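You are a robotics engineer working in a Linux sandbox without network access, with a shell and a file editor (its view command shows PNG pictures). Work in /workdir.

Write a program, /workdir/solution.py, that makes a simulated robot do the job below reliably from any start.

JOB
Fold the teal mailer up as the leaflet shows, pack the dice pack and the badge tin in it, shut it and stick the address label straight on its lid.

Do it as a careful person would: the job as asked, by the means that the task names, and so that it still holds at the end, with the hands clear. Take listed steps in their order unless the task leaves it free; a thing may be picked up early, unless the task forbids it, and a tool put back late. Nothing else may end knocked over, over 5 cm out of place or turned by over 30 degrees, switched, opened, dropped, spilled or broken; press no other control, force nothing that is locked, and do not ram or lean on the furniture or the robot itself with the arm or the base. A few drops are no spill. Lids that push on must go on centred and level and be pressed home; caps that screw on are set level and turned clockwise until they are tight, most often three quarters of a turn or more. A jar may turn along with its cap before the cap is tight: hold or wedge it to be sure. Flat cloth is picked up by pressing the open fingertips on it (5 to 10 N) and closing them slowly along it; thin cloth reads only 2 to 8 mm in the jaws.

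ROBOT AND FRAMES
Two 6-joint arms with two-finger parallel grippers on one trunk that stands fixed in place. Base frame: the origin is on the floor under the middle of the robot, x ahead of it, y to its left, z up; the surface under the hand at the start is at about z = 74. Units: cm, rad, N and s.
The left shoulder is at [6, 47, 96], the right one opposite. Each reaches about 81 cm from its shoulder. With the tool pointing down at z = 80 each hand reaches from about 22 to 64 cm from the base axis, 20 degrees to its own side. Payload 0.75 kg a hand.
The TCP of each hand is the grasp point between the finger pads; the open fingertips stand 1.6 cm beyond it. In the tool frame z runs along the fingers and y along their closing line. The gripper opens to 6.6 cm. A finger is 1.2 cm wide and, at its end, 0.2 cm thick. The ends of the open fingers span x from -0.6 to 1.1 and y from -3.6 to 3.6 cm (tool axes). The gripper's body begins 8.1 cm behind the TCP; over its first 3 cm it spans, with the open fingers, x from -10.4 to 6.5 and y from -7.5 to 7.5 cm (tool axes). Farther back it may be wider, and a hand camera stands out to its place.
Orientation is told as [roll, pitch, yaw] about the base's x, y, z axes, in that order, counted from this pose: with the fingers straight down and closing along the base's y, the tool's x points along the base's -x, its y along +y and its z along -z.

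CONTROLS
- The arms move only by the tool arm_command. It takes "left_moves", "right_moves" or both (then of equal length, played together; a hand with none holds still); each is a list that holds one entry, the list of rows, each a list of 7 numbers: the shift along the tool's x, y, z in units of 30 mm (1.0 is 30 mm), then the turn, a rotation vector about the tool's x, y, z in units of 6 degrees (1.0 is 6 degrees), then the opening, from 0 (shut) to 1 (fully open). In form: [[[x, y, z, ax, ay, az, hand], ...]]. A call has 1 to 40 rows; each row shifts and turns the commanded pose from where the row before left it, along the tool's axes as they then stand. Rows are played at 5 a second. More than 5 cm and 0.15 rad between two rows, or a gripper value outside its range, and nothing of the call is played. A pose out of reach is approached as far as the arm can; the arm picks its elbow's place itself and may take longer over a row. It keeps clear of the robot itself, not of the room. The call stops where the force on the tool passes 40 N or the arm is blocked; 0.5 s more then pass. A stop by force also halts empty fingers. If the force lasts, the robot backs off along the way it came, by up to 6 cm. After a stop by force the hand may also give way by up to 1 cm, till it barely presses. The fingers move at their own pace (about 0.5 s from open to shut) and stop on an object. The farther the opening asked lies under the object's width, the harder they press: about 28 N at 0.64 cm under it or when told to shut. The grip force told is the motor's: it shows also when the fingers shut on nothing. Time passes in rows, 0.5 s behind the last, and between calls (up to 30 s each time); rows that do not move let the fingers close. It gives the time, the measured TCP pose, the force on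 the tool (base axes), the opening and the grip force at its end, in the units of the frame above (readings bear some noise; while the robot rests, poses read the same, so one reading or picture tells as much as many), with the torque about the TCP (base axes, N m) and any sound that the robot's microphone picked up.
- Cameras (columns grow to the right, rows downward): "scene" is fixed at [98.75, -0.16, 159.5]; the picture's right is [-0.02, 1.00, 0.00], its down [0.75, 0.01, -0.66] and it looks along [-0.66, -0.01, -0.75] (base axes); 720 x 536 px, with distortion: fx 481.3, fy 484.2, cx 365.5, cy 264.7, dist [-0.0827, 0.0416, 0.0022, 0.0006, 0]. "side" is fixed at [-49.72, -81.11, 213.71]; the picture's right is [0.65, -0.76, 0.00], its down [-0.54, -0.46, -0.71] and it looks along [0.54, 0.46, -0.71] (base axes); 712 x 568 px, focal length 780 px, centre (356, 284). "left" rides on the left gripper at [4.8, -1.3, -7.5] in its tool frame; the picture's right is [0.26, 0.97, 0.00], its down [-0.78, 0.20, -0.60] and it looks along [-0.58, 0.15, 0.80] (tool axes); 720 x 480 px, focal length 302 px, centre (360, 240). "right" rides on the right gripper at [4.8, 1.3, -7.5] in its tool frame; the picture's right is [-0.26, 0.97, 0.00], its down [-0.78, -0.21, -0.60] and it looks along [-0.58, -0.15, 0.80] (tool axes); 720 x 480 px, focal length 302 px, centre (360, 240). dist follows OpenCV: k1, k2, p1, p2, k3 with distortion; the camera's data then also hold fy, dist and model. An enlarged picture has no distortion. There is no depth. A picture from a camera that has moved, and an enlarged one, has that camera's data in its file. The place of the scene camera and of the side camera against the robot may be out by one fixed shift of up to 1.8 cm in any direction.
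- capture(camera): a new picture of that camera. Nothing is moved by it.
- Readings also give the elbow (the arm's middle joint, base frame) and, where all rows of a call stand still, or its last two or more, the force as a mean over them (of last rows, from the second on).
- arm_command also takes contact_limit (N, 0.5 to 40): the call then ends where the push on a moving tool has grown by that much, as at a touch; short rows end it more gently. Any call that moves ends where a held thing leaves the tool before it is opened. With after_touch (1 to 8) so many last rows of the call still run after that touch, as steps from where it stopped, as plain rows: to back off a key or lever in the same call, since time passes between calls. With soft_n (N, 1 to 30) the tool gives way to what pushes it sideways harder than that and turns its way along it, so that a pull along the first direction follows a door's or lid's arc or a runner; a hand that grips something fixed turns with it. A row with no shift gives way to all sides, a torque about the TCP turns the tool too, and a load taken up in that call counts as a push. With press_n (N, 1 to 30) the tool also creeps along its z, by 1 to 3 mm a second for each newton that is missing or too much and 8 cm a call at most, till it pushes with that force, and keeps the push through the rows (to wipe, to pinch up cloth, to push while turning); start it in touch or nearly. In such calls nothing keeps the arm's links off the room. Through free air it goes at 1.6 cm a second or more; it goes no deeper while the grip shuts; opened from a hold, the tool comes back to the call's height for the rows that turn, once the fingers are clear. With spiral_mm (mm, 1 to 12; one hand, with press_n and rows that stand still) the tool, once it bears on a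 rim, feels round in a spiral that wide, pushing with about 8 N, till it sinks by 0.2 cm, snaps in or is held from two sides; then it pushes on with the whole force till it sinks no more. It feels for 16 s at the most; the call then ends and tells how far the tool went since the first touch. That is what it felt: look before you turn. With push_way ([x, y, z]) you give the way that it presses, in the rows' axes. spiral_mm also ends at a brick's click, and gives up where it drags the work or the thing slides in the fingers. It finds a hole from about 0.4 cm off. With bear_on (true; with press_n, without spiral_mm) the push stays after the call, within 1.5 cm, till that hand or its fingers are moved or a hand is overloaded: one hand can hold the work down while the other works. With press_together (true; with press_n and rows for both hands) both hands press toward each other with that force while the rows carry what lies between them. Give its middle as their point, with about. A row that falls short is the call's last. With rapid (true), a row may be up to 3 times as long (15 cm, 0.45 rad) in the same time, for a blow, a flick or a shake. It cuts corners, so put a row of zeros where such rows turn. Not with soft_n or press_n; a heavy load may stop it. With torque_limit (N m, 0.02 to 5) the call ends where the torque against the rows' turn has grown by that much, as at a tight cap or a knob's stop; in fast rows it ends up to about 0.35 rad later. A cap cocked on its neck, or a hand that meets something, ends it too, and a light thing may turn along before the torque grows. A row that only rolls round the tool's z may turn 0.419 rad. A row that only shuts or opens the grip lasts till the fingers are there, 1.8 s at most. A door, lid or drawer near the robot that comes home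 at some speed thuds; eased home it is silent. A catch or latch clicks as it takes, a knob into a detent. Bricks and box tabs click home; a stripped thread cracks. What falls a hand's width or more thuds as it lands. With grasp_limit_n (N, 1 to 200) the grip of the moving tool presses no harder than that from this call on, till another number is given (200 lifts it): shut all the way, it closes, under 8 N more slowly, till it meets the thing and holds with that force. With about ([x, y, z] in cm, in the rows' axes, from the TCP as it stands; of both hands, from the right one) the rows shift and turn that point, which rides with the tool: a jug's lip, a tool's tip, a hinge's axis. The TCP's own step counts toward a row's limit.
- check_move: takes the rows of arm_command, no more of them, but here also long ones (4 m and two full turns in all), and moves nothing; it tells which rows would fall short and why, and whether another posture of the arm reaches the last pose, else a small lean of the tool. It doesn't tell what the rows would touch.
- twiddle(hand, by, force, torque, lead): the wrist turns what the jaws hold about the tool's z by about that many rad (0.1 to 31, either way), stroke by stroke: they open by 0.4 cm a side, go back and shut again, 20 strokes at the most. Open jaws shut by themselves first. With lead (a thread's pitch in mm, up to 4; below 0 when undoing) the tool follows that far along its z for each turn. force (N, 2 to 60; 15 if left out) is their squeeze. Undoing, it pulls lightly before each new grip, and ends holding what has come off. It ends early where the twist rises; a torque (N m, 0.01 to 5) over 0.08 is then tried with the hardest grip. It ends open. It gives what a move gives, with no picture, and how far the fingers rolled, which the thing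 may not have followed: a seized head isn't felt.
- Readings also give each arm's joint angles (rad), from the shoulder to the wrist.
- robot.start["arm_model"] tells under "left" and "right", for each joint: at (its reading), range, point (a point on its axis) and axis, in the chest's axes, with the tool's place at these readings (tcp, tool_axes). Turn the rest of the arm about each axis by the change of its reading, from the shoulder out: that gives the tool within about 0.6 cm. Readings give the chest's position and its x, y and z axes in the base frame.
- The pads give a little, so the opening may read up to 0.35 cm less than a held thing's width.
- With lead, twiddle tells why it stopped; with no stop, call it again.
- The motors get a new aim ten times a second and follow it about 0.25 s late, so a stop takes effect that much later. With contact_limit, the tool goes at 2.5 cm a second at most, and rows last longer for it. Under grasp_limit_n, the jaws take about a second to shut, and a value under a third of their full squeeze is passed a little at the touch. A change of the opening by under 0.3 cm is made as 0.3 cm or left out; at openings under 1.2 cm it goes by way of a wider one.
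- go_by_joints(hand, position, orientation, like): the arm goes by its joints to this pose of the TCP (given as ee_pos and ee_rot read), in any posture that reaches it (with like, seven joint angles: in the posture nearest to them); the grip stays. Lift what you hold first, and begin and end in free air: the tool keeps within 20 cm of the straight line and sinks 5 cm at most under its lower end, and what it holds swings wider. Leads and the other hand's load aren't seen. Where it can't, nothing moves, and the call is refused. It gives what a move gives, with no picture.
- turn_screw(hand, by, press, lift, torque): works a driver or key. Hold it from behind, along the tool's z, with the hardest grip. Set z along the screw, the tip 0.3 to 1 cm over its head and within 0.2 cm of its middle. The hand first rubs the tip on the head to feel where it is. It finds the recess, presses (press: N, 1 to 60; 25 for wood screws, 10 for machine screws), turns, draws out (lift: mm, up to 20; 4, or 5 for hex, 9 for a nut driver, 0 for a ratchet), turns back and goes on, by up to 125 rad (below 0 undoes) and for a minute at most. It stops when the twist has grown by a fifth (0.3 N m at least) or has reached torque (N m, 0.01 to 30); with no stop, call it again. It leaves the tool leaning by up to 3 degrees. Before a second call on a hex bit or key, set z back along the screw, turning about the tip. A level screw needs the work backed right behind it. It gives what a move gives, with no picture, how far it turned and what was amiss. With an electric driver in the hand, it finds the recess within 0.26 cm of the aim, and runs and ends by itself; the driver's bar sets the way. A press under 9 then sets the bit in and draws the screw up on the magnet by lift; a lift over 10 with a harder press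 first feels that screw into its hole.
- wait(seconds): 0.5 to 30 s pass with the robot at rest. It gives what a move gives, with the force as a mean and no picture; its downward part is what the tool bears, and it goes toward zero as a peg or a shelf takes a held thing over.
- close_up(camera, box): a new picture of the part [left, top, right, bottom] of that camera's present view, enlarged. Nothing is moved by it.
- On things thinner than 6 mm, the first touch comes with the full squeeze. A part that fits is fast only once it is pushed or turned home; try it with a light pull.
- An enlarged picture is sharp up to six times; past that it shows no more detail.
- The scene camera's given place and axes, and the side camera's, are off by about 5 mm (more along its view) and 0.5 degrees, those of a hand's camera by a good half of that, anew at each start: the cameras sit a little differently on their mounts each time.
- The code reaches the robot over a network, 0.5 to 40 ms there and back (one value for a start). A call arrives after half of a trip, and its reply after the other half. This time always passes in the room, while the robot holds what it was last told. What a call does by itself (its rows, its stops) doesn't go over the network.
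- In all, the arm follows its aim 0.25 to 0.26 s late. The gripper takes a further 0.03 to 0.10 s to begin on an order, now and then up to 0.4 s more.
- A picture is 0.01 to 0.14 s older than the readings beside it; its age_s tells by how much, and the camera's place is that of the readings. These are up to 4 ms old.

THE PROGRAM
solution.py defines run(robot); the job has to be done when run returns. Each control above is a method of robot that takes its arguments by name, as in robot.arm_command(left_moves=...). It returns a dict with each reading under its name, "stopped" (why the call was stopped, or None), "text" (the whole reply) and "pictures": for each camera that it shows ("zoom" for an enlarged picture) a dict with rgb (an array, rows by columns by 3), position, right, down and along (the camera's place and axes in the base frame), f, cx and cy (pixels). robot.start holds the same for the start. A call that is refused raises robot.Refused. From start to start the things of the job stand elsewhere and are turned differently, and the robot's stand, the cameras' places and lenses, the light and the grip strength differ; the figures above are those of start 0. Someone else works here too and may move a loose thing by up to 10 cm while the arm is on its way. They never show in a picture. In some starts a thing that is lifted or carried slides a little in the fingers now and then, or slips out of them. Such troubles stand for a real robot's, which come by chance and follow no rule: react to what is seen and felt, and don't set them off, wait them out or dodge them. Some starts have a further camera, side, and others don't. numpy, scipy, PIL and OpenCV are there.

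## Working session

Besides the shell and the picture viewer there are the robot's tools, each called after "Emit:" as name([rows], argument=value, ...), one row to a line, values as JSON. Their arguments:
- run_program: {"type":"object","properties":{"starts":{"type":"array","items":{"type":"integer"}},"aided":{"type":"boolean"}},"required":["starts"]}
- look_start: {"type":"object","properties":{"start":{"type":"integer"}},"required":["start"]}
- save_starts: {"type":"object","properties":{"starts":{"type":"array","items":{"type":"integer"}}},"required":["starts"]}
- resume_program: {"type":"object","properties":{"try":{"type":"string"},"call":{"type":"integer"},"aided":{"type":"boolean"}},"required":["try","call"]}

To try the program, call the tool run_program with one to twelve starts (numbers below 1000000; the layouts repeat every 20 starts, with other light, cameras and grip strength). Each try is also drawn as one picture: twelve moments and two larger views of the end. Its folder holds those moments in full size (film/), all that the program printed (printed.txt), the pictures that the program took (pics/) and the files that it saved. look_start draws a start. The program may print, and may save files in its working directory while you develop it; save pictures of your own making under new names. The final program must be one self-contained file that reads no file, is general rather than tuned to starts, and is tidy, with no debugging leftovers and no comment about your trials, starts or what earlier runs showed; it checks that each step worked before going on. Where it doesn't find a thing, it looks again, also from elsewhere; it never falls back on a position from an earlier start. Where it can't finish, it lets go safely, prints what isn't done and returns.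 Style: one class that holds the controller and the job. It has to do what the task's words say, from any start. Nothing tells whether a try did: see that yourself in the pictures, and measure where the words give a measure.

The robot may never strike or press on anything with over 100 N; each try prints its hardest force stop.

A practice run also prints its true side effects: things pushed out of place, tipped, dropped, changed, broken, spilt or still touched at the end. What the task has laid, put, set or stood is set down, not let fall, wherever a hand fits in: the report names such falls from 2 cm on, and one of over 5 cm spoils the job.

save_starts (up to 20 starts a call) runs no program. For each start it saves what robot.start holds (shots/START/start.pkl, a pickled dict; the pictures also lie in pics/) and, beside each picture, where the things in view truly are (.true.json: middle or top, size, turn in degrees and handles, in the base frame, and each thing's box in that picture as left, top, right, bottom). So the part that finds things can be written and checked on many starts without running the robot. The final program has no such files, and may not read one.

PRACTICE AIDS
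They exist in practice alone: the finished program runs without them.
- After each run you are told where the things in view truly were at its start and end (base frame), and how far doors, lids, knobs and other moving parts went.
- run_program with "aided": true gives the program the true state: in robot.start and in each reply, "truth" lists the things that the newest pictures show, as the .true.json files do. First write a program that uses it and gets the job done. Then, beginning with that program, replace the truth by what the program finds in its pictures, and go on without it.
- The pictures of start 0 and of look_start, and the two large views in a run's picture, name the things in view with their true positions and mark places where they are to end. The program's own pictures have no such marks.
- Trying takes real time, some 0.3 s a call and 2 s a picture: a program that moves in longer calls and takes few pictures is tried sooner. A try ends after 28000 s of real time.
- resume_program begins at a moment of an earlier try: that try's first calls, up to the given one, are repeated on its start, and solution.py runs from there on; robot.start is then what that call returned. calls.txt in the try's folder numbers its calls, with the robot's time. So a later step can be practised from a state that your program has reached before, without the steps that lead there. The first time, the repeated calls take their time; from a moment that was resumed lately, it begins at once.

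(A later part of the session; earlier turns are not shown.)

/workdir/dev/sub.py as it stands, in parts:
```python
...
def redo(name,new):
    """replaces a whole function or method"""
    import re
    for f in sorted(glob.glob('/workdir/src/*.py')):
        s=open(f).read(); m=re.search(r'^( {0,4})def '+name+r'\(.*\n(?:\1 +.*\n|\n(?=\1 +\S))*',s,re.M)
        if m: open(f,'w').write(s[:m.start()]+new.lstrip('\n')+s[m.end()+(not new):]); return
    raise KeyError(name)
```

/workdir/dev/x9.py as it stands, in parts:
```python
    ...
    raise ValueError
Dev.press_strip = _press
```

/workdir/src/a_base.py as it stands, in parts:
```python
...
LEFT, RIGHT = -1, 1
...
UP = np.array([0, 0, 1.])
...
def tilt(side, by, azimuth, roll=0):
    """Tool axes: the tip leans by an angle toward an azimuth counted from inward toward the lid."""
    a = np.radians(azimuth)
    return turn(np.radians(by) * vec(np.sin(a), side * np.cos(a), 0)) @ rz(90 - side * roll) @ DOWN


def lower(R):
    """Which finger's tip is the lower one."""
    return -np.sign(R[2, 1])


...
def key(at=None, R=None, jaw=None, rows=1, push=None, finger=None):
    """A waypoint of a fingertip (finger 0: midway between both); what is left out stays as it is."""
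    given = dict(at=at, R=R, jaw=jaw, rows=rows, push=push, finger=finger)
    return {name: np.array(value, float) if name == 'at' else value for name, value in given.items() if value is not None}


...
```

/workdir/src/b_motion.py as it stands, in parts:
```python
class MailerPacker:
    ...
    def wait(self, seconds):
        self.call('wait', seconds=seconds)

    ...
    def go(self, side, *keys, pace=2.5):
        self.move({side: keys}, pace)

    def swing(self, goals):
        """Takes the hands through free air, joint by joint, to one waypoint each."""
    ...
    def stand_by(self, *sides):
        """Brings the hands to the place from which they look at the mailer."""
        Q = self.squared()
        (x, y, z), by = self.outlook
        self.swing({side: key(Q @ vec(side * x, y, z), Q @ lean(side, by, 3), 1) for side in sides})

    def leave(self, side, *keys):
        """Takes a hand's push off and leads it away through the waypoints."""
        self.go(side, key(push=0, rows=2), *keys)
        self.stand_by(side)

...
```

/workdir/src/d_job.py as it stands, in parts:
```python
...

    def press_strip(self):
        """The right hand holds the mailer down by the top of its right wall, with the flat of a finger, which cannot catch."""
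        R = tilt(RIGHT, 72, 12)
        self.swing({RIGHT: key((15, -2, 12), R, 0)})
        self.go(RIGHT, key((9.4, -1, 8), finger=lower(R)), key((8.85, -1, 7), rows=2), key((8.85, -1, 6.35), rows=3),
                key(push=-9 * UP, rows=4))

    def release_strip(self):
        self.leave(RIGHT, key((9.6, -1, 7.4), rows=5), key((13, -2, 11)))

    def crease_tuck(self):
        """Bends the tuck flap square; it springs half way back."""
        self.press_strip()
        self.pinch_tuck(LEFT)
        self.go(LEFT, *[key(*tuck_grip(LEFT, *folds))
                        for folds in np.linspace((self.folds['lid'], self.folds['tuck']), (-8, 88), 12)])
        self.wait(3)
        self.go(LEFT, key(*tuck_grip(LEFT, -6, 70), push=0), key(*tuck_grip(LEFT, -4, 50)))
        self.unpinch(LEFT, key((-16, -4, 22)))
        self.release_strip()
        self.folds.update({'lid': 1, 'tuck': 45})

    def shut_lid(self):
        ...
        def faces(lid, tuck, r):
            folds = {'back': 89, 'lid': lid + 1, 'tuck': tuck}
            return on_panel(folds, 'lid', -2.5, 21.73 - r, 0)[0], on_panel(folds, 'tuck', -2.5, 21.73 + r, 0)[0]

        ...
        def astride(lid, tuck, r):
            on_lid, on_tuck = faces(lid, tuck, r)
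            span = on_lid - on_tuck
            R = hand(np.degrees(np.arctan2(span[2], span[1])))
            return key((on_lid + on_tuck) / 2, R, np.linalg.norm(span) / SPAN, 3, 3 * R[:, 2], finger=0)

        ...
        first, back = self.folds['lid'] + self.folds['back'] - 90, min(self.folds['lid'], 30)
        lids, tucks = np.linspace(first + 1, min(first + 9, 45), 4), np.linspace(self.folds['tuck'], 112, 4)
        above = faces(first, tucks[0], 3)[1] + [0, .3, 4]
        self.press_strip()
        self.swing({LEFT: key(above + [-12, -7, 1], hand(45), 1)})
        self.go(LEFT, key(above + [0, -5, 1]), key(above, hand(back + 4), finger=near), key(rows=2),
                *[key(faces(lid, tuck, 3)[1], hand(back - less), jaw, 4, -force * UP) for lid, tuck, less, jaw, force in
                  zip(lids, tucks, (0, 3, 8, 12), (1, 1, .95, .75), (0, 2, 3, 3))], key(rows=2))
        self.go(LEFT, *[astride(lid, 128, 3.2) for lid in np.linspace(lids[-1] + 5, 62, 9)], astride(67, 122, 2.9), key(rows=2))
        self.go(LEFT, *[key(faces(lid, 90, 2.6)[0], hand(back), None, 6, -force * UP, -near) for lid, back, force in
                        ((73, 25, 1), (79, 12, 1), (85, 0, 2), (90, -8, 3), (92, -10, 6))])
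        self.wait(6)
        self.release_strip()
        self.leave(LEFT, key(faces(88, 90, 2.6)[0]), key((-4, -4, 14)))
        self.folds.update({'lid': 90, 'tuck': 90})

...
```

View /workdir/v/a.png

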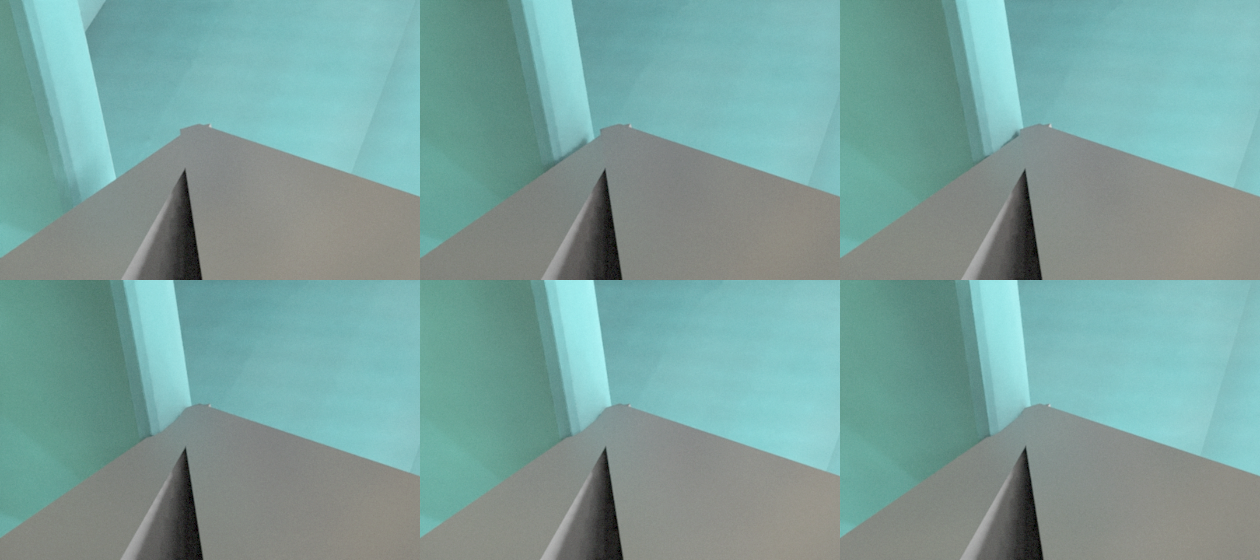

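```bash
cd /workdir
python3 - <<'E'
import sys; sys.path.insert(0,'dev'); from sub import *
redo('press_strip','''    def press_strip(self):
        """The right hand holds the mailer down with a finger laid right across its wall, where a fingertip would dig in."""
        R = tilt(RIGHT, 72, 12)
        self.swing({RIGHT: key((15, -4.5, 12), R, 0)})
        self.go(RIGHT, key((8, -3.8, 8), finger=lower(R)), key((7.6, -3.8, 7), rows=2), key((7.6, -3.8, 6.35), rows=3),
                key(push=-7 * UP, rows=4))
''')
redo('release_strip','''    def release_strip(self):
        self.go(RIGHT, key(push=0, rows=2), key((8, -4, 7.3), rows=3), key((13, -4.5, 9)))
''')
sub('''        self.release_strip()
        self.folds.update({'lid': 1, 'tuck': 45})''','''        self.release_strip()
        self.stand_by(RIGHT)
        self.folds.update({'lid': 1, 'tuck': 45})''')
sub('''        self.go(LEFT, *[astride(lid, 128, 3.2) for lid in np.linspace(lids[-1] + 5, 62, 9)], astride(67, 122, 2.9), key(rows=2))
''','''        path = np.linspace(lids[-1] + 5, 62, 9)
        self.go(LEFT, *[astride(lid, 128, 3.2) for lid in path if lid < 40], key())
        self.release_strip()
        self.go(LEFT, *[astride(lid, 128, 3.2) for lid in path if lid >= 40], astride(67, 122, 2.9), key(rows=2))
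''')
sub('''        self.wait(6)
        self.release_strip()
        self.leave(LEFT, key(faces(88, 90, 2.6)[0]), key((-4, -4, 14)))
''','''        self.wait(6)
        self.stand_by(RIGHT)
        self.leave(LEFT, key(faces(88, 90, 2.6)[0]), key((-4, -4, 14)))
''')
E
python3 dev/dr.py all 1.5 13 2>&1 | tail -30; sed -n 1,200p src/a_base.py
```

```text
0 press_strip<crease_tuck:1201 13 r.fing/row=0.3@8 r.fing/rwt=0.3@12 r.fing/riw=0.4@8 r.fing/front=0.7@8 r.fing/rfe=0.6@8
0 release_strip<crease_tuck:1205 8 r.fing/front=0.7@0 r.fing/rfe=0.6@0 r.fing/row=0.3@0 r.fing/rwt=0.3@0 r.fing/riw=0.4@0
0 press_strip<shut_lid:1201 13 r.fing/row=0.3@8 r.fing/rwt=0.3@12 r.fing/riw=0.4@8 r.fing/front=0.7@8 r.fing/rfe=0.6@8
0 release_strip<shut_lid:1205 8 r.fing/front=0.7@0 r.fing/rfe=0.6@0 r.fing/row=0.3@0 r.fing/rwt=0.3@0 r.fing/riw=0.4@0
0 stand_by<leave:558 16 l.fing/tuck=0.7@0
rows 435
"""Folds the teal mailer, packs the dice pack and the badge tin, shuts it and labels its lid.

The work is laid out in the mailer's frame: X along the front wall to the robot's right, Y toward the lid,
Z up from the table (cm, degrees, N). The hand cameras first calibrate both arms on the flat blank; from then
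on a hinged model of the blank is fitted to their pictures to follow the mailer and to check every fold.
"""
import re
from contextlib import suppress

import cv2
import numpy as np
from scipy.ndimage import map_coordinates
from scipy.optimize import least_squares
from scipy.spatial.transform import Rotation

LEFT, RIGHT = -1, 1
HANDS = {LEFT: 'left', RIGHT: 'right'}
UP = np.array([0, 0, 1.])
DOWN = np.diag([-1., 1, -1])
TABLE = 74.
SQUARE = -np.pi / 2

SHOULDERS = {side: np.array([6., -47 * side, 96]) for side in HANDS}
UPPER_ARM, FOREARM, ELBOW_OFFSET = np.hypot(30, 6), 30., np.arctan2(6, 30)
FLANGE = np.array([[0, 0, 1.], [0, 1, 0], [-1, 0, 0]])
Q_LOW = np.array([-3., -1.78, .52, -3, -1.8, -3])
Q_HIGH = np.array([3., 1.18, 3.07, 3, 2.16, 3])
STIFFNESS = np.array([43, 265, 227, 10, 37, 10.])
SAG = np.array([0, .0028, .0016, .013, 0, 0])
FRICTION = np.array([.0023, .0025, .001, .0033, .0033, .002])
LOAD_FRICTION = np.array([0, .00145, .0017, 0, 0, 0])
TIP, SPAN = np.array([.31, 0, 1.6]), 6.6
HAND_CORNERS = np.array([(x, y * side, z) for side in HANDS for x, y, z in
                         ((-10.4, 2.3, -8.1), (6.5, 2.8, -7.4), (0, 7.7, -8.1), (-2.4, 5.6, -5.1), (2.3, 5.6, -5.1))])
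FINGER_CORNERS = np.array([(x, y, z) for xs, ys, z in (((-.18, .8), (0, .3), 1.6), ((-2.4, 2.3), (0, 2.3), -5.1))
                           for x in xs for y in ys])
FINGER_HUE = np.array([1.02, 1, .91])
PLATFORM, LEAFLET = (18, 83.3), np.array([63, -8, 91.])
FOCAL, CENTRE = 302.1, np.array([359.5, 239.5])

# Calibration of one arm: six joint offsets, a shift of its base, a shift and a turn of its camera.
CAL_MEAN = np.r_[np.radians([1, 0, 0, -3.5, 1, 0]), np.zeros(9)]
CAL_SPREAD = np.r_[np.radians([1.5, .7, .7, 3, 1.2, 2]), [.5] * 3, [.25] * 3, [.006] * 3]


def vec(*values):
    return np.array(values, float)


def unit(v):
    return np.asarray(v, float) / np.linalg.norm(v)


def turn(rotvec):
    return cv2.Rodrigues(np.asarray(rotvec, float))[0]


def turn_vector(R):
    return Rotation.from_matrix(R).as_rotvec()


def rx(degrees):
    return turn([np.radians(degrees), 0, 0])


def ry(degrees):
    return turn([0, np.radians(degrees), 0])


def rz(degrees):
    return turn([0, 0, np.radians(degrees)])


def lean(side, inward, back=0, roll=0):
    """Tool axes: the tip leans inward and toward the lid; at roll 0 the jaws close along X."""
    return ry(side * inward) @ rx(back) @ rz(90 - side * roll) @ DOWN


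def tilt(side, by, azimuth, roll=0):
    """Tool axes: the tip leans by an angle toward an azimuth counted from inward toward the lid."""
    a = np.radians(azimuth)
    return turn(np.radians(by) * vec(np.sin(a), side * np.cos(a), 0)) @ rz(90 - side * roll) @ DOWN


def lower(R):
    """Which finger's tip is the lower one."""
    return -np.sign(R[2, 1])


def fingertip(opening, finger):
    return TIP + [0, finger * (opening * SPAN / 2 + .1), 0]


def key(at=None, R=None, jaw=None, rows=1, push=None, finger=None):
    """A waypoint of a fingertip (finger 0: midway between both); what is left out stays as it is."""
    given = dict(at=at, R=R, jaw=jaw, rows=rows, push=push, finger=finger)
    return {name: np.array(value, float) if name == 'at' else value for name, value in given.items() if value is not None}


def arm_chain(side, q):
    """TCP, tool axes, and the joints' axes and places in the base frame."""
    shoulder = SHOULDERS[side]
    waist = turn([0, 0, side * q[0]])
    upper = waist @ turn([0, q[1], 0])
    fore = upper @ turn([0, q[2] - np.pi / 2, 0])
    rolled = fore @ turn([side * q[3], 0, 0])
    hand = rolled @ turn([0, q[4], 0])
    elbow = shoulder + upper @ [6, 0, 30]
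    wrist = elbow + fore[:, 0] * FOREARM
    axes = np.array([side * UP, waist[:, 1], waist[:, 1], side * fore[:, 0], rolled[:, 1], side * hand[:, 0]])
    places = np.array([shoulder, shoulder, elbow, wrist, wrist, wrist])
    return wrist + hand[:, 0] * 20, hand @ turn([side * q[5], 0, 0]) @ FLANGE, axes, places


def arm_joints(side, tcp, R):
    """Joint angles for a TCP pose; beyond its reach the arm is stretched toward it."""
    w = tcp - 20 * R[:, 2] - SHOULDERS[side]
    cosine = np.clip((w @ w - UPPER_ARM ** 2 - FOREARM ** 2) / (2 * UPPER_ARM * FOREARM), -1, 1)
    heading, bend = np.arctan2(w[1], w[0]), np.arccos(cosine)
    rise = np.arctan2(np.hypot(w[0], w[1]), w[2]) - np.arctan2(FOREARM * np.sin(bend), UPPER_ARM + FOREARM * cosine)
    M = (turn([0, 0, heading]) @ turn([0, rise + bend - np.pi / 2, 0])).T @ R @ FLANGE.T
    return vec(side * heading, rise - ELBOW_OFFSET, bend + ELBOW_OFFSET, side * np.arctan2(M[1, 0], -M[2, 0]),
               np.arccos(np.clip(M[0, 0], -1, 1)), side * np.arctan2(M[0, 1], M[0, 2]))


def gravity_torque(side, q):
    tcp, R, axes, places = arm_chain(side, q)
    masses = [((places[1] + places[2]) / 2, .8, 2), ((places[2] + places[3]) / 2, .9, 3),
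              (tcp - R[:, 2] * 11 - R[:, 0] * 2.5, .9, 6)]
    return sum((np.cross(axes, at - places) @ -UP) * .098 * kg * (np.arange(6) < joints) for at, kg, joints in masses)


def blank_panels():
    """The flat blank: name -> (parent, point on the crease, crease axis, outline counter-clockwise)."""
    def mirrored(half):
        return half + [(-x, y) for x, y in half[::-1]]

    def flipped(half):
        return [(x, -y) for x, y in half[::-1]]

    panels = {
        'base': (None, None, None, mirrored([(9.33, -5.4), (9.33, 5.4)])),
        'front': ('base', (0, -5.4), (-1, 0, 0), mirrored([(.5, -10.4), (1, -11.28), (9, -11.28), (9, -5.4)])),
        'back': ('base', (0, 5.4), (1, 0, 0), mirrored([(9, 5.4), (9, 11.29)])),
        'lid': ('back', (0, 11.29), (1, 0, 0), mirrored([(8.22, 11.29), (8.22, 21.73)])),
        'tuck': ('lid', (0, 21.73), (1, 0, 0), mirrored([(7.67, 21.73), (7.67, 25), (7.4, 26), (6.67, 26.73), (5.67, 27)]))}
    ear = [(9, 5.74), (13.45, 5.74), (13.9, 6.1), (13.9, 9.5), (11.3, 10.95), (9, 11.05)]
    tabbed = [(21.57, 1.9), (21.92, 2), (21.92, 3.75), (21.57, 3.85), (21.57, 4.8), (15.92, 5.06)]
    wing = [(8.22, 11.4), (9.32, 11.87), (10.44, 12.56), (11.9, 14.11), (13.14, 16.02), (13.14, 19.3), (8.22, 21.06)]
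    for side, hand in HANDS.items():
        for name, parent, crease, outline in (
                ('front ear', 'front', 9, flipped(ear)), ('back ear', 'back', 9, ear), ('wing', 'lid', 8.22, wing),
                ('outer wall', 'base', 9.33, [(9.33, -5.51), (15.23, -5.51), (15.23, 5.51), (9.33, 5.51)]),
                ('wall top', hand + ' outer wall', 15.23, [(15.23, -5.08), (15.92, -5.08), (15.92, 5.08), (15.23, 5.08)]),
                ('inner wall', hand + ' wall top', 15.92, flipped(tabbed) + tabbed)):
            panels[f'{hand} {name}'] = (parent, (side * crease, 0), (0, -side, 0), [(side * x, y) for x, y in outline][::side])
    return panels


PANELS = blank_panels()
NAMES = list(PANELS)
CARD = .3


def panel_frames(folds):
    """Turn and shift of every panel from its place in the flat blank, for crease angles by name."""
    turns, shifts = [np.eye(3)], [np.zeros(3)]
    for name in NAMES[1:]:
        parent, point, axis, _ = PANELS[name]
        R, t = turns[NAMES.index(parent)], shifts[NAMES.index(parent)]
        Q, p = turn(np.radians(folds.get(name, 0)) * vec(*axis)), vec(*point, CARD / 2)
        turns.append(R @ Q)
        shifts.append(t + R @ (p - Q @ p))
    return np.array(turns), np.array(shifts)


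def on_panel(folds, name, x, y, z=CARD / 2):
    """Where a point of the flat blank lies under the given folds, and how its panel is turned."""
    turns, shifts = panel_frames(folds)
    i = NAMES.index(name)
    return shifts[i] + turns[i] @ [x, y, z], turns[i]


def blank_chart():
    """A picture of the flat blank, 20 px per cm, that holds each panel's number and -1 beside the card."""
    chart = np.full((1200, 1200), -1, np.int32)
    for i, name in enumerate(NAMES):
        cv2.fillPoly(chart, [np.round((np.array(PANELS[name][3]) + 30) * 20).astype(np.int32)], i)
    return chart


CHART = blank_chart()


def panel_at(points):
    cell = np.clip(np.round((points[..., :2] + 30) * 20), 0, 1199).astype(int)
    return CHART[cell[..., 1], cell[..., 0]]


def rim_points(outline, gap):
```

```bash
cd /workdir; dev/mk 13 13 075_start17
```

```text
075_start17 call 312
```

Emit:
resume_program(try="075_start17", call=312, aided=true)

```text
start 17: the program ran to its end; ended at 956 s after 37 calls; force stops 0; side effects: none; picture: runs/085_start17/film.png
truly, at the start (base frame, cm): teal mailer middle [27.7, -2.0, 74.1], turned -76.0 degrees; dice pack middle [38.9, 36.6, 74.9], turned 100.0 degrees; teal mailer inside top [28.1, -1.9, 74.3], turned -76.0 degrees; badge tin middle [62.2, 31.9, 74.8], turned 169.0 degrees; address label middle [45.2, -48.6, 81.5], turned -107.0 degrees; teal mailer right outer wall middle [30.7, -13.9, 74.1], turned to -0.0 degrees (shut 90.0, open 0.0); teal mailer right wall top middle [31.4, -17.1, 74.1], turned to 0.0 degrees (shut 90.0, open 0.0); teal mailer right inner wall middle [32.2, -20.2, 74.1], turned to 0.0 degrees (shut 90.0, open 0.0); teal mailer right back ear middle [38.4, -11.1, 74.1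], turned to 0.0 degrees (shut 90.0, open 0.0); teal mailer right front ear middle [22.5, -15.0, 74.1], turned to -0.0 degrees (shut 90.0, open 0.0); teal mailer left lid wing middle [41.4, 12.0, 74.1], turned to 0.0 degrees (shut 90.0, open 0.0); teal mailer left back ear middle [33.0, 11.0, 74.1], turned to 0.0 degrees (shut 90.0, open 0.0); teal mailer back wall middle [35.9, 0.0, 74.1], turned to -0.0 degrees (shut 90.0, open 0.0); teal mailer left inner wall middle [23.3, 16.3, 74.1], turned to 0.0 degrees (shut 90.0, open 0.0); teal mailer right lid wing middle [46.3, -8.1, 74.1], turned to 0.0 degrees (shut 90.0, open 0.0); teal mailer front wall middle [19.6, -3.9, 74.1], turned to 0.0 degrees (shut 90.0, open 0.0)
truly, at the end (base frame, cm): teal mailer middle [38.2, 2.2, 74.1], turned -89.0 degrees; teal mailer inside top [38.6, 2.2, 74.3], turned -89.0 degrees; badge tin middle [37.4, -1.1, 75.1], turned -149.0 degrees; address label middle [45.2, -48.6, 81.5], turned -107.0 degrees; teal mailer left wall top middle [38.1, 11.3, 80.0], turned to 91.3 degrees (shut 90.0, open 0.0); teal mailer left outer wall middle [38.1, 11.6, 77.1], turned to 89.5 degrees (shut 90.0, open 0.0); teal mailer left inner wall middle [38.1, 10.9, 77.1], turned to 88.0 degrees (shut 90.0, open 0.0); teal mailer left lid wing middle [38.2, 10.1, 77.7], turned to 100.1 degrees (shut 90.0, open 0.0); teal mailer right wall top middle [38.3, -6.8, 80.0], turned to 93.5 degrees (shut 90.0, open 0.0); teal mailer right outer wall middle [38.3, -7.1, 77.1], turned to 89.5 degrees (shut 90.0, open 0.0); teal mailer right inner wall middle [38.3, -6.4, 77.1], turned to 85.8 degrees (shut 90.0, open 0.0); teal mailer right lid wing middle [38.4, -5.6, 77.7], turned to 100.2 degrees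 (shut 90.0, open 0.0); teal mailer lid middle [38.2, 2.2, 79.8], turned to 91.5 degrees (shut 90.0, open 0.0); teal mailer front wall middle [32.7, 2.2, 77.1], turned to 89.3 degrees (shut 90.0, open 0.0); teal mailer tuck flap middle [33.1, 2.2, 77.0], turned to 88.0 degrees (shut 90.0, open 0.0); teal mailer back wall middle [43.5, 2.3, 77.1], turned to 91.0 degrees (shut 90.0, open 0.0)
truly, parts that move: teal mailer right outer wall turns from 90 (shut) to 0 (open) degrees: -0 at the start, -0 to 90.4 on the way, 89.5 at the end; teal mailer right wall top turns from 90 (shut) to 0 (open) degrees: 0 at the start, 0 to 93.7 on the way, 93.5 at the end; teal mailer right inner wall turns from 90 (shut) to 0 (open) degrees: 0 at the start, 0 to 85.8 on the way, 85.8 at the end; teal mailer right back ear turns from 90 (shut) to 0 (open) degrees: 0 at the start, 0 to 90.1 on the way, 89.5 at the end; teal mailer right front ear turns from 90 (shut) to 0 (open) degrees: -0 at the start, -0 to -0 on the way, -0 at the end; teal mailer left lid wing turns from 90 (shut) to 0 (open) degrees: 0 at the start, 0 to 100.3 on the way, 100.1 at the end; teal mailer left back ear turns from 90 (shut) to 0 (open) degrees: 0 at the start, 0 to 89.5 on the way, 89.5 at the end; teal mailer back wall turns from 90 (shut) to 0 (open) degrees: -0 at the start, -0 to 91.1 on the way, 91 at the end
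```

```bash
cd /workdir; dev/l; dev/rd . 312 360 | cut -c1-220
```

```text
/workdir/runs/085_start17
== 13 shutting the lid @312 t=837 cpu=0
326 crease_tuck [0.3 0.1 -0.1] 446 96 17 | bw 92/89 l -5/-1 tf 52/49
334 STOP row 5 (left hand): the held thing left the tool; the commanded p shut_lid<next_step<shut
343 leave [0.1 0.0 0.2] 451 96 3 | l 84/92 tf 96/88
PRINT The mailer is folded packed shut and labelled.
END 349 t 956.1
313 swing 841 | L w6.60 F 10 -2 -3 @ -19.2 -4.5 22.1 e -0.2 0.0 0.1 | R w0.00 F 4 1 5 @ 14.9 -4.3 12.1 e -0.1 0.2 0.1
314 press_strip 844 | L w6.60 F 8 -1 -3 @ -19.2 -4.4 22.1 e -0.2 0.1 0.1 | R w0.00 F -4 -5 17 @ 7.5 -3.8 6.5 e -0.1 0.0 0.1
315 swing 848 | L w5.30 F -8 5 -4 @ -19.7 -2.3 24.6 e 0.0 -0.0 0.2 | R w0.00 F -1 -4 15 @ 7.5 -3.8 6.4 e -0.1 0.0 0.1
316 pinch_tuck 849 | L w5.30 F -10 8 -4 @ -11.9 2.4 25.2 e -0.2 0.1 0.3 | R w0.00 F -3 -4 16 @ 7.5 -3.8 6.4 e -0.1 0.0 0.1
317 pinch 854 | L w0.20 F -3 3 10 @ -2.7 5.0 18.9 e -0.2 0.0 0.3 | R w0.00 F -3 -4 16 @ 7.5 -3.8 6.4 e -0.1 0.0 0.1
318 crease_tuck 859 | L w0.22 F 0 -4 15 @ -2.6 4.5 16.8 e -0.1 -0.2 0.0 | R w0.00 F -2 -4 16 @ 7.5 -3.7 6.5 e -0.1 0.1 0.1
319 wait 862 | L w0.22 F 1 -3 14 @ -2.6 4.5 16.7 e -0.1 -0.3 -0.1 | R w0.00 F -3 -4 16 @ 7.5 -3.7 6.5 e -0.1 0.1 0.1
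320 crease_tuck 864 | L w0.20 F 0 -3 -2 @ -2.6 4.8 18.2 e -0.1 0.2 0.3 | R w0.00 F -2 -2 17 @ 7.5 -3.7 6.5 e -0.1 0.1 0.1
321 leave 868 | L w3.30 F 4 -10 1 @ -16.1 -3.9 22.2 e -0.1 0.1 0.2 | R w0.00 F -2 -4 16 @ 7.5 -3.7 6.4 e -0.1 0.1 0.1
322 swing 875 | L w6.60 F 0 -2 3 @ -19.1 -4.4 22.1 e -0.1 -0.0 0.1 | R w0.00 F -2 -3 15 @ 7.4 -3.7 6.5 e -0.2 0.1 0.1
323 release_str 878 | L w6.60 F -1 -1 4 @ -19.1 -4.4 22.2 e -0.1 -0.0 0.2 | R w0.00 F 6 6 -11 @ 12.8 -4.3 9.0 e -0.2 0.2 0.0
324 swing 881 | L w6.60 F 0 -1 2 @ -19.1 -4.5 22.1 e -0.2 -0.1 0.1 | R w6.58 F 0 -0 -7 @ 19.0 -3.5 22.1 e -0.1 0.2 0.1
327 swing 888 | L w6.60 F -1 -1 3 @ -18.9 -5.0 22.1 e -0.2 -0.0 0.1 | R w0.00 F 2 2 6 @ 14.9 -4.2 12.2 e -0.1 0.3 0.2
328 press_strip 891 | L w6.60 F -0 -0 2 @ -18.9 -5.1 22.0 e -0.2 -0.1 0.0 | R w0.00 F -6 -7 18 @ 7.5 -3.7 6.5 e -0.1 0.1 0.2
329 swing 898 | L w6.60 F -3 4 2 @ -14.6 -2.7 23.8 e -0.1 0.1 0.3 | R w0.00 F -4 -5 16 @ 7.5 -3.6 6.5 e -0.1 0.2 0.1
330 shut_lid 906 | L w5.00 F -7 5 6 @ -2.6 2.0 15.9 e -0.1 0.3 0.7 | R w0.00 F -3 -4 17 @ 7.4 -3.7 6.5 e -0.2 0.1 0.2
331 shut_lid 910 | L w3.16 F 4 -8 4 @ -2.4 -0.5 12.4 e 0.1 -0.4 0.8 | R w0.00 F -4 -4 17 @ 7.4 -3.7 6.4 e -0.2 0.1 0.1
332 release_str 912 | L w3.15 F 5 -7 3 @ -2.3 -0.4 12.5 e 0.2 -0.3 0.8 | R w0.00 F 6 5 -10 @ 12.8 -4.2 9.1 e -0.2 0.3 0.1
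333 shut_lid 916 | L w3.25 F 1 -1 5 @ -2.9 -1.8 8.5 e -0.4 0.8 0.4 | R w0.00 F 4 4 -10 @ 12.8 -4.3 9.1 e -0.2 0.2 0.1
334 shut_lid 918 | L w3.08 F -2 7 1 @ -2.8 -1.1 9.2 e -0.3 1.2 3.3 | R w0.00 F 1 0 3 @ 12.8 -4.4 9.2 e -0.2 0.1 0.2
335 jump 919 | L w3.11 F -2 6 0 @ -2.5 -1.6 9.3 e -0.0 0.8 3.4 | R w0.00 F 1 -0 2 @ 12.8 -4.4 9.2 e -0.2 0.1 0.2
336 jump 919 | L w3.10 F -2 6 0 @ -2.5 -1.6 9.3 e 0.0 0.7 3.4 | R w0.00 F 6 4 -6 @ 12.8 -4.4 9.3 e -0.2 0.1 0.3
337 shut_lid 925 | L w3.04 F -9 10 7 @ -2.5 -2.3 5.8 e -0.0 0.1 -0.1 | R w0.00 F 4 2 -6 @ 12.9 -4.4 9.3 e -0.1 0.1 0.3
338 wait 932 | L w3.02 F -6 6 8 @ -2.5 -2.3 5.8 e -0.0 0.0 -0.1 | R w0.00 F 3 2 -4 @ 12.9 -4.5 9.3 e -0.1 0.0 0.3
339 swing 936 | L w3.02 F -4 5 8 @ -2.5 -2.3 5.8 e -0.0 0.1 -0.1 | R w6.60 F 1 -1 -8 @ 19.1 -3.4 22.0 e -0.1 -0.1 0.0
340 leave 938 | L w3.07 F 10 -13 -4 @ -3.9 -4.0 14.0 e 0.1 -0.0 -0.0 | R w6.60 F -1 0 -6 @ 19.1 -3.3 22.1 e -0.1 -0.0 0.1
341 swing 941 | L w6.57 F 11 -2 -2 @ -18.9 -4.5 22.0 e -0.0 0.2 0.0 | R w6.60 F -0 -0 -6 @ 19.0 -3.2 22.2 e -0.1 0.0 0.2
344 jump 944 | L w6.57 F -2 -0 -4 @ -18.9 -4.6 21.7 e -0.2 -0.3 -0.3 | R w6.60 F 2 1 -4 @ 19.2 -5.2 22.3 e -0.1 0.1 0.3
345 jump 945 | L w6.57 F -1 -0 -5 @ -18.9 -4.6 21.7 e -0.2 -0.2 -0.3 | R w6.60 F 0 1 -4 @ 19.4 -5.3 22.1 e 0.2 -0.2 -0.3
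346 withdraw 948 | L w6.57 F 6 -2 -5 @ -23.9 -5.0 24.6 e -5.3 -0.6 2.6 | R w6.60 F 0 2 -3 @ 19.3 -5.3 22.1 e 0.1 -0.2 -0.2
347 withdraw 952 | L w6.57 F 4 -2 -5 @ -24.0 -4.9 24.7 e -5.3 -0.6 2.7 | R w6.60 F 9 4 -3 @ 24.3 -5.5 25.2 e 5.1 -0.4 2.9
348 jump 954 | L w6.57 F -7 6 -4 @ -24.3 -5.9 24.6 e -5.6 -1.6 2.6 | R w6.60 F 9 3 -3 @ 24.4 -5.5 25.3 e 5.2 -0.3 3.0
349 jump 956 | L w6.57 F -6 5 -3 @ -24.3 -5.9 24.7 e -0.0 0.1 0.0 | R w6.60 F -8 -7 -6 @ 27.9 -7.2 24.8 e 8.7 -2.0 2.5
```

```bash
cd /workdir; dev/mk
```

```text
(no output)
```

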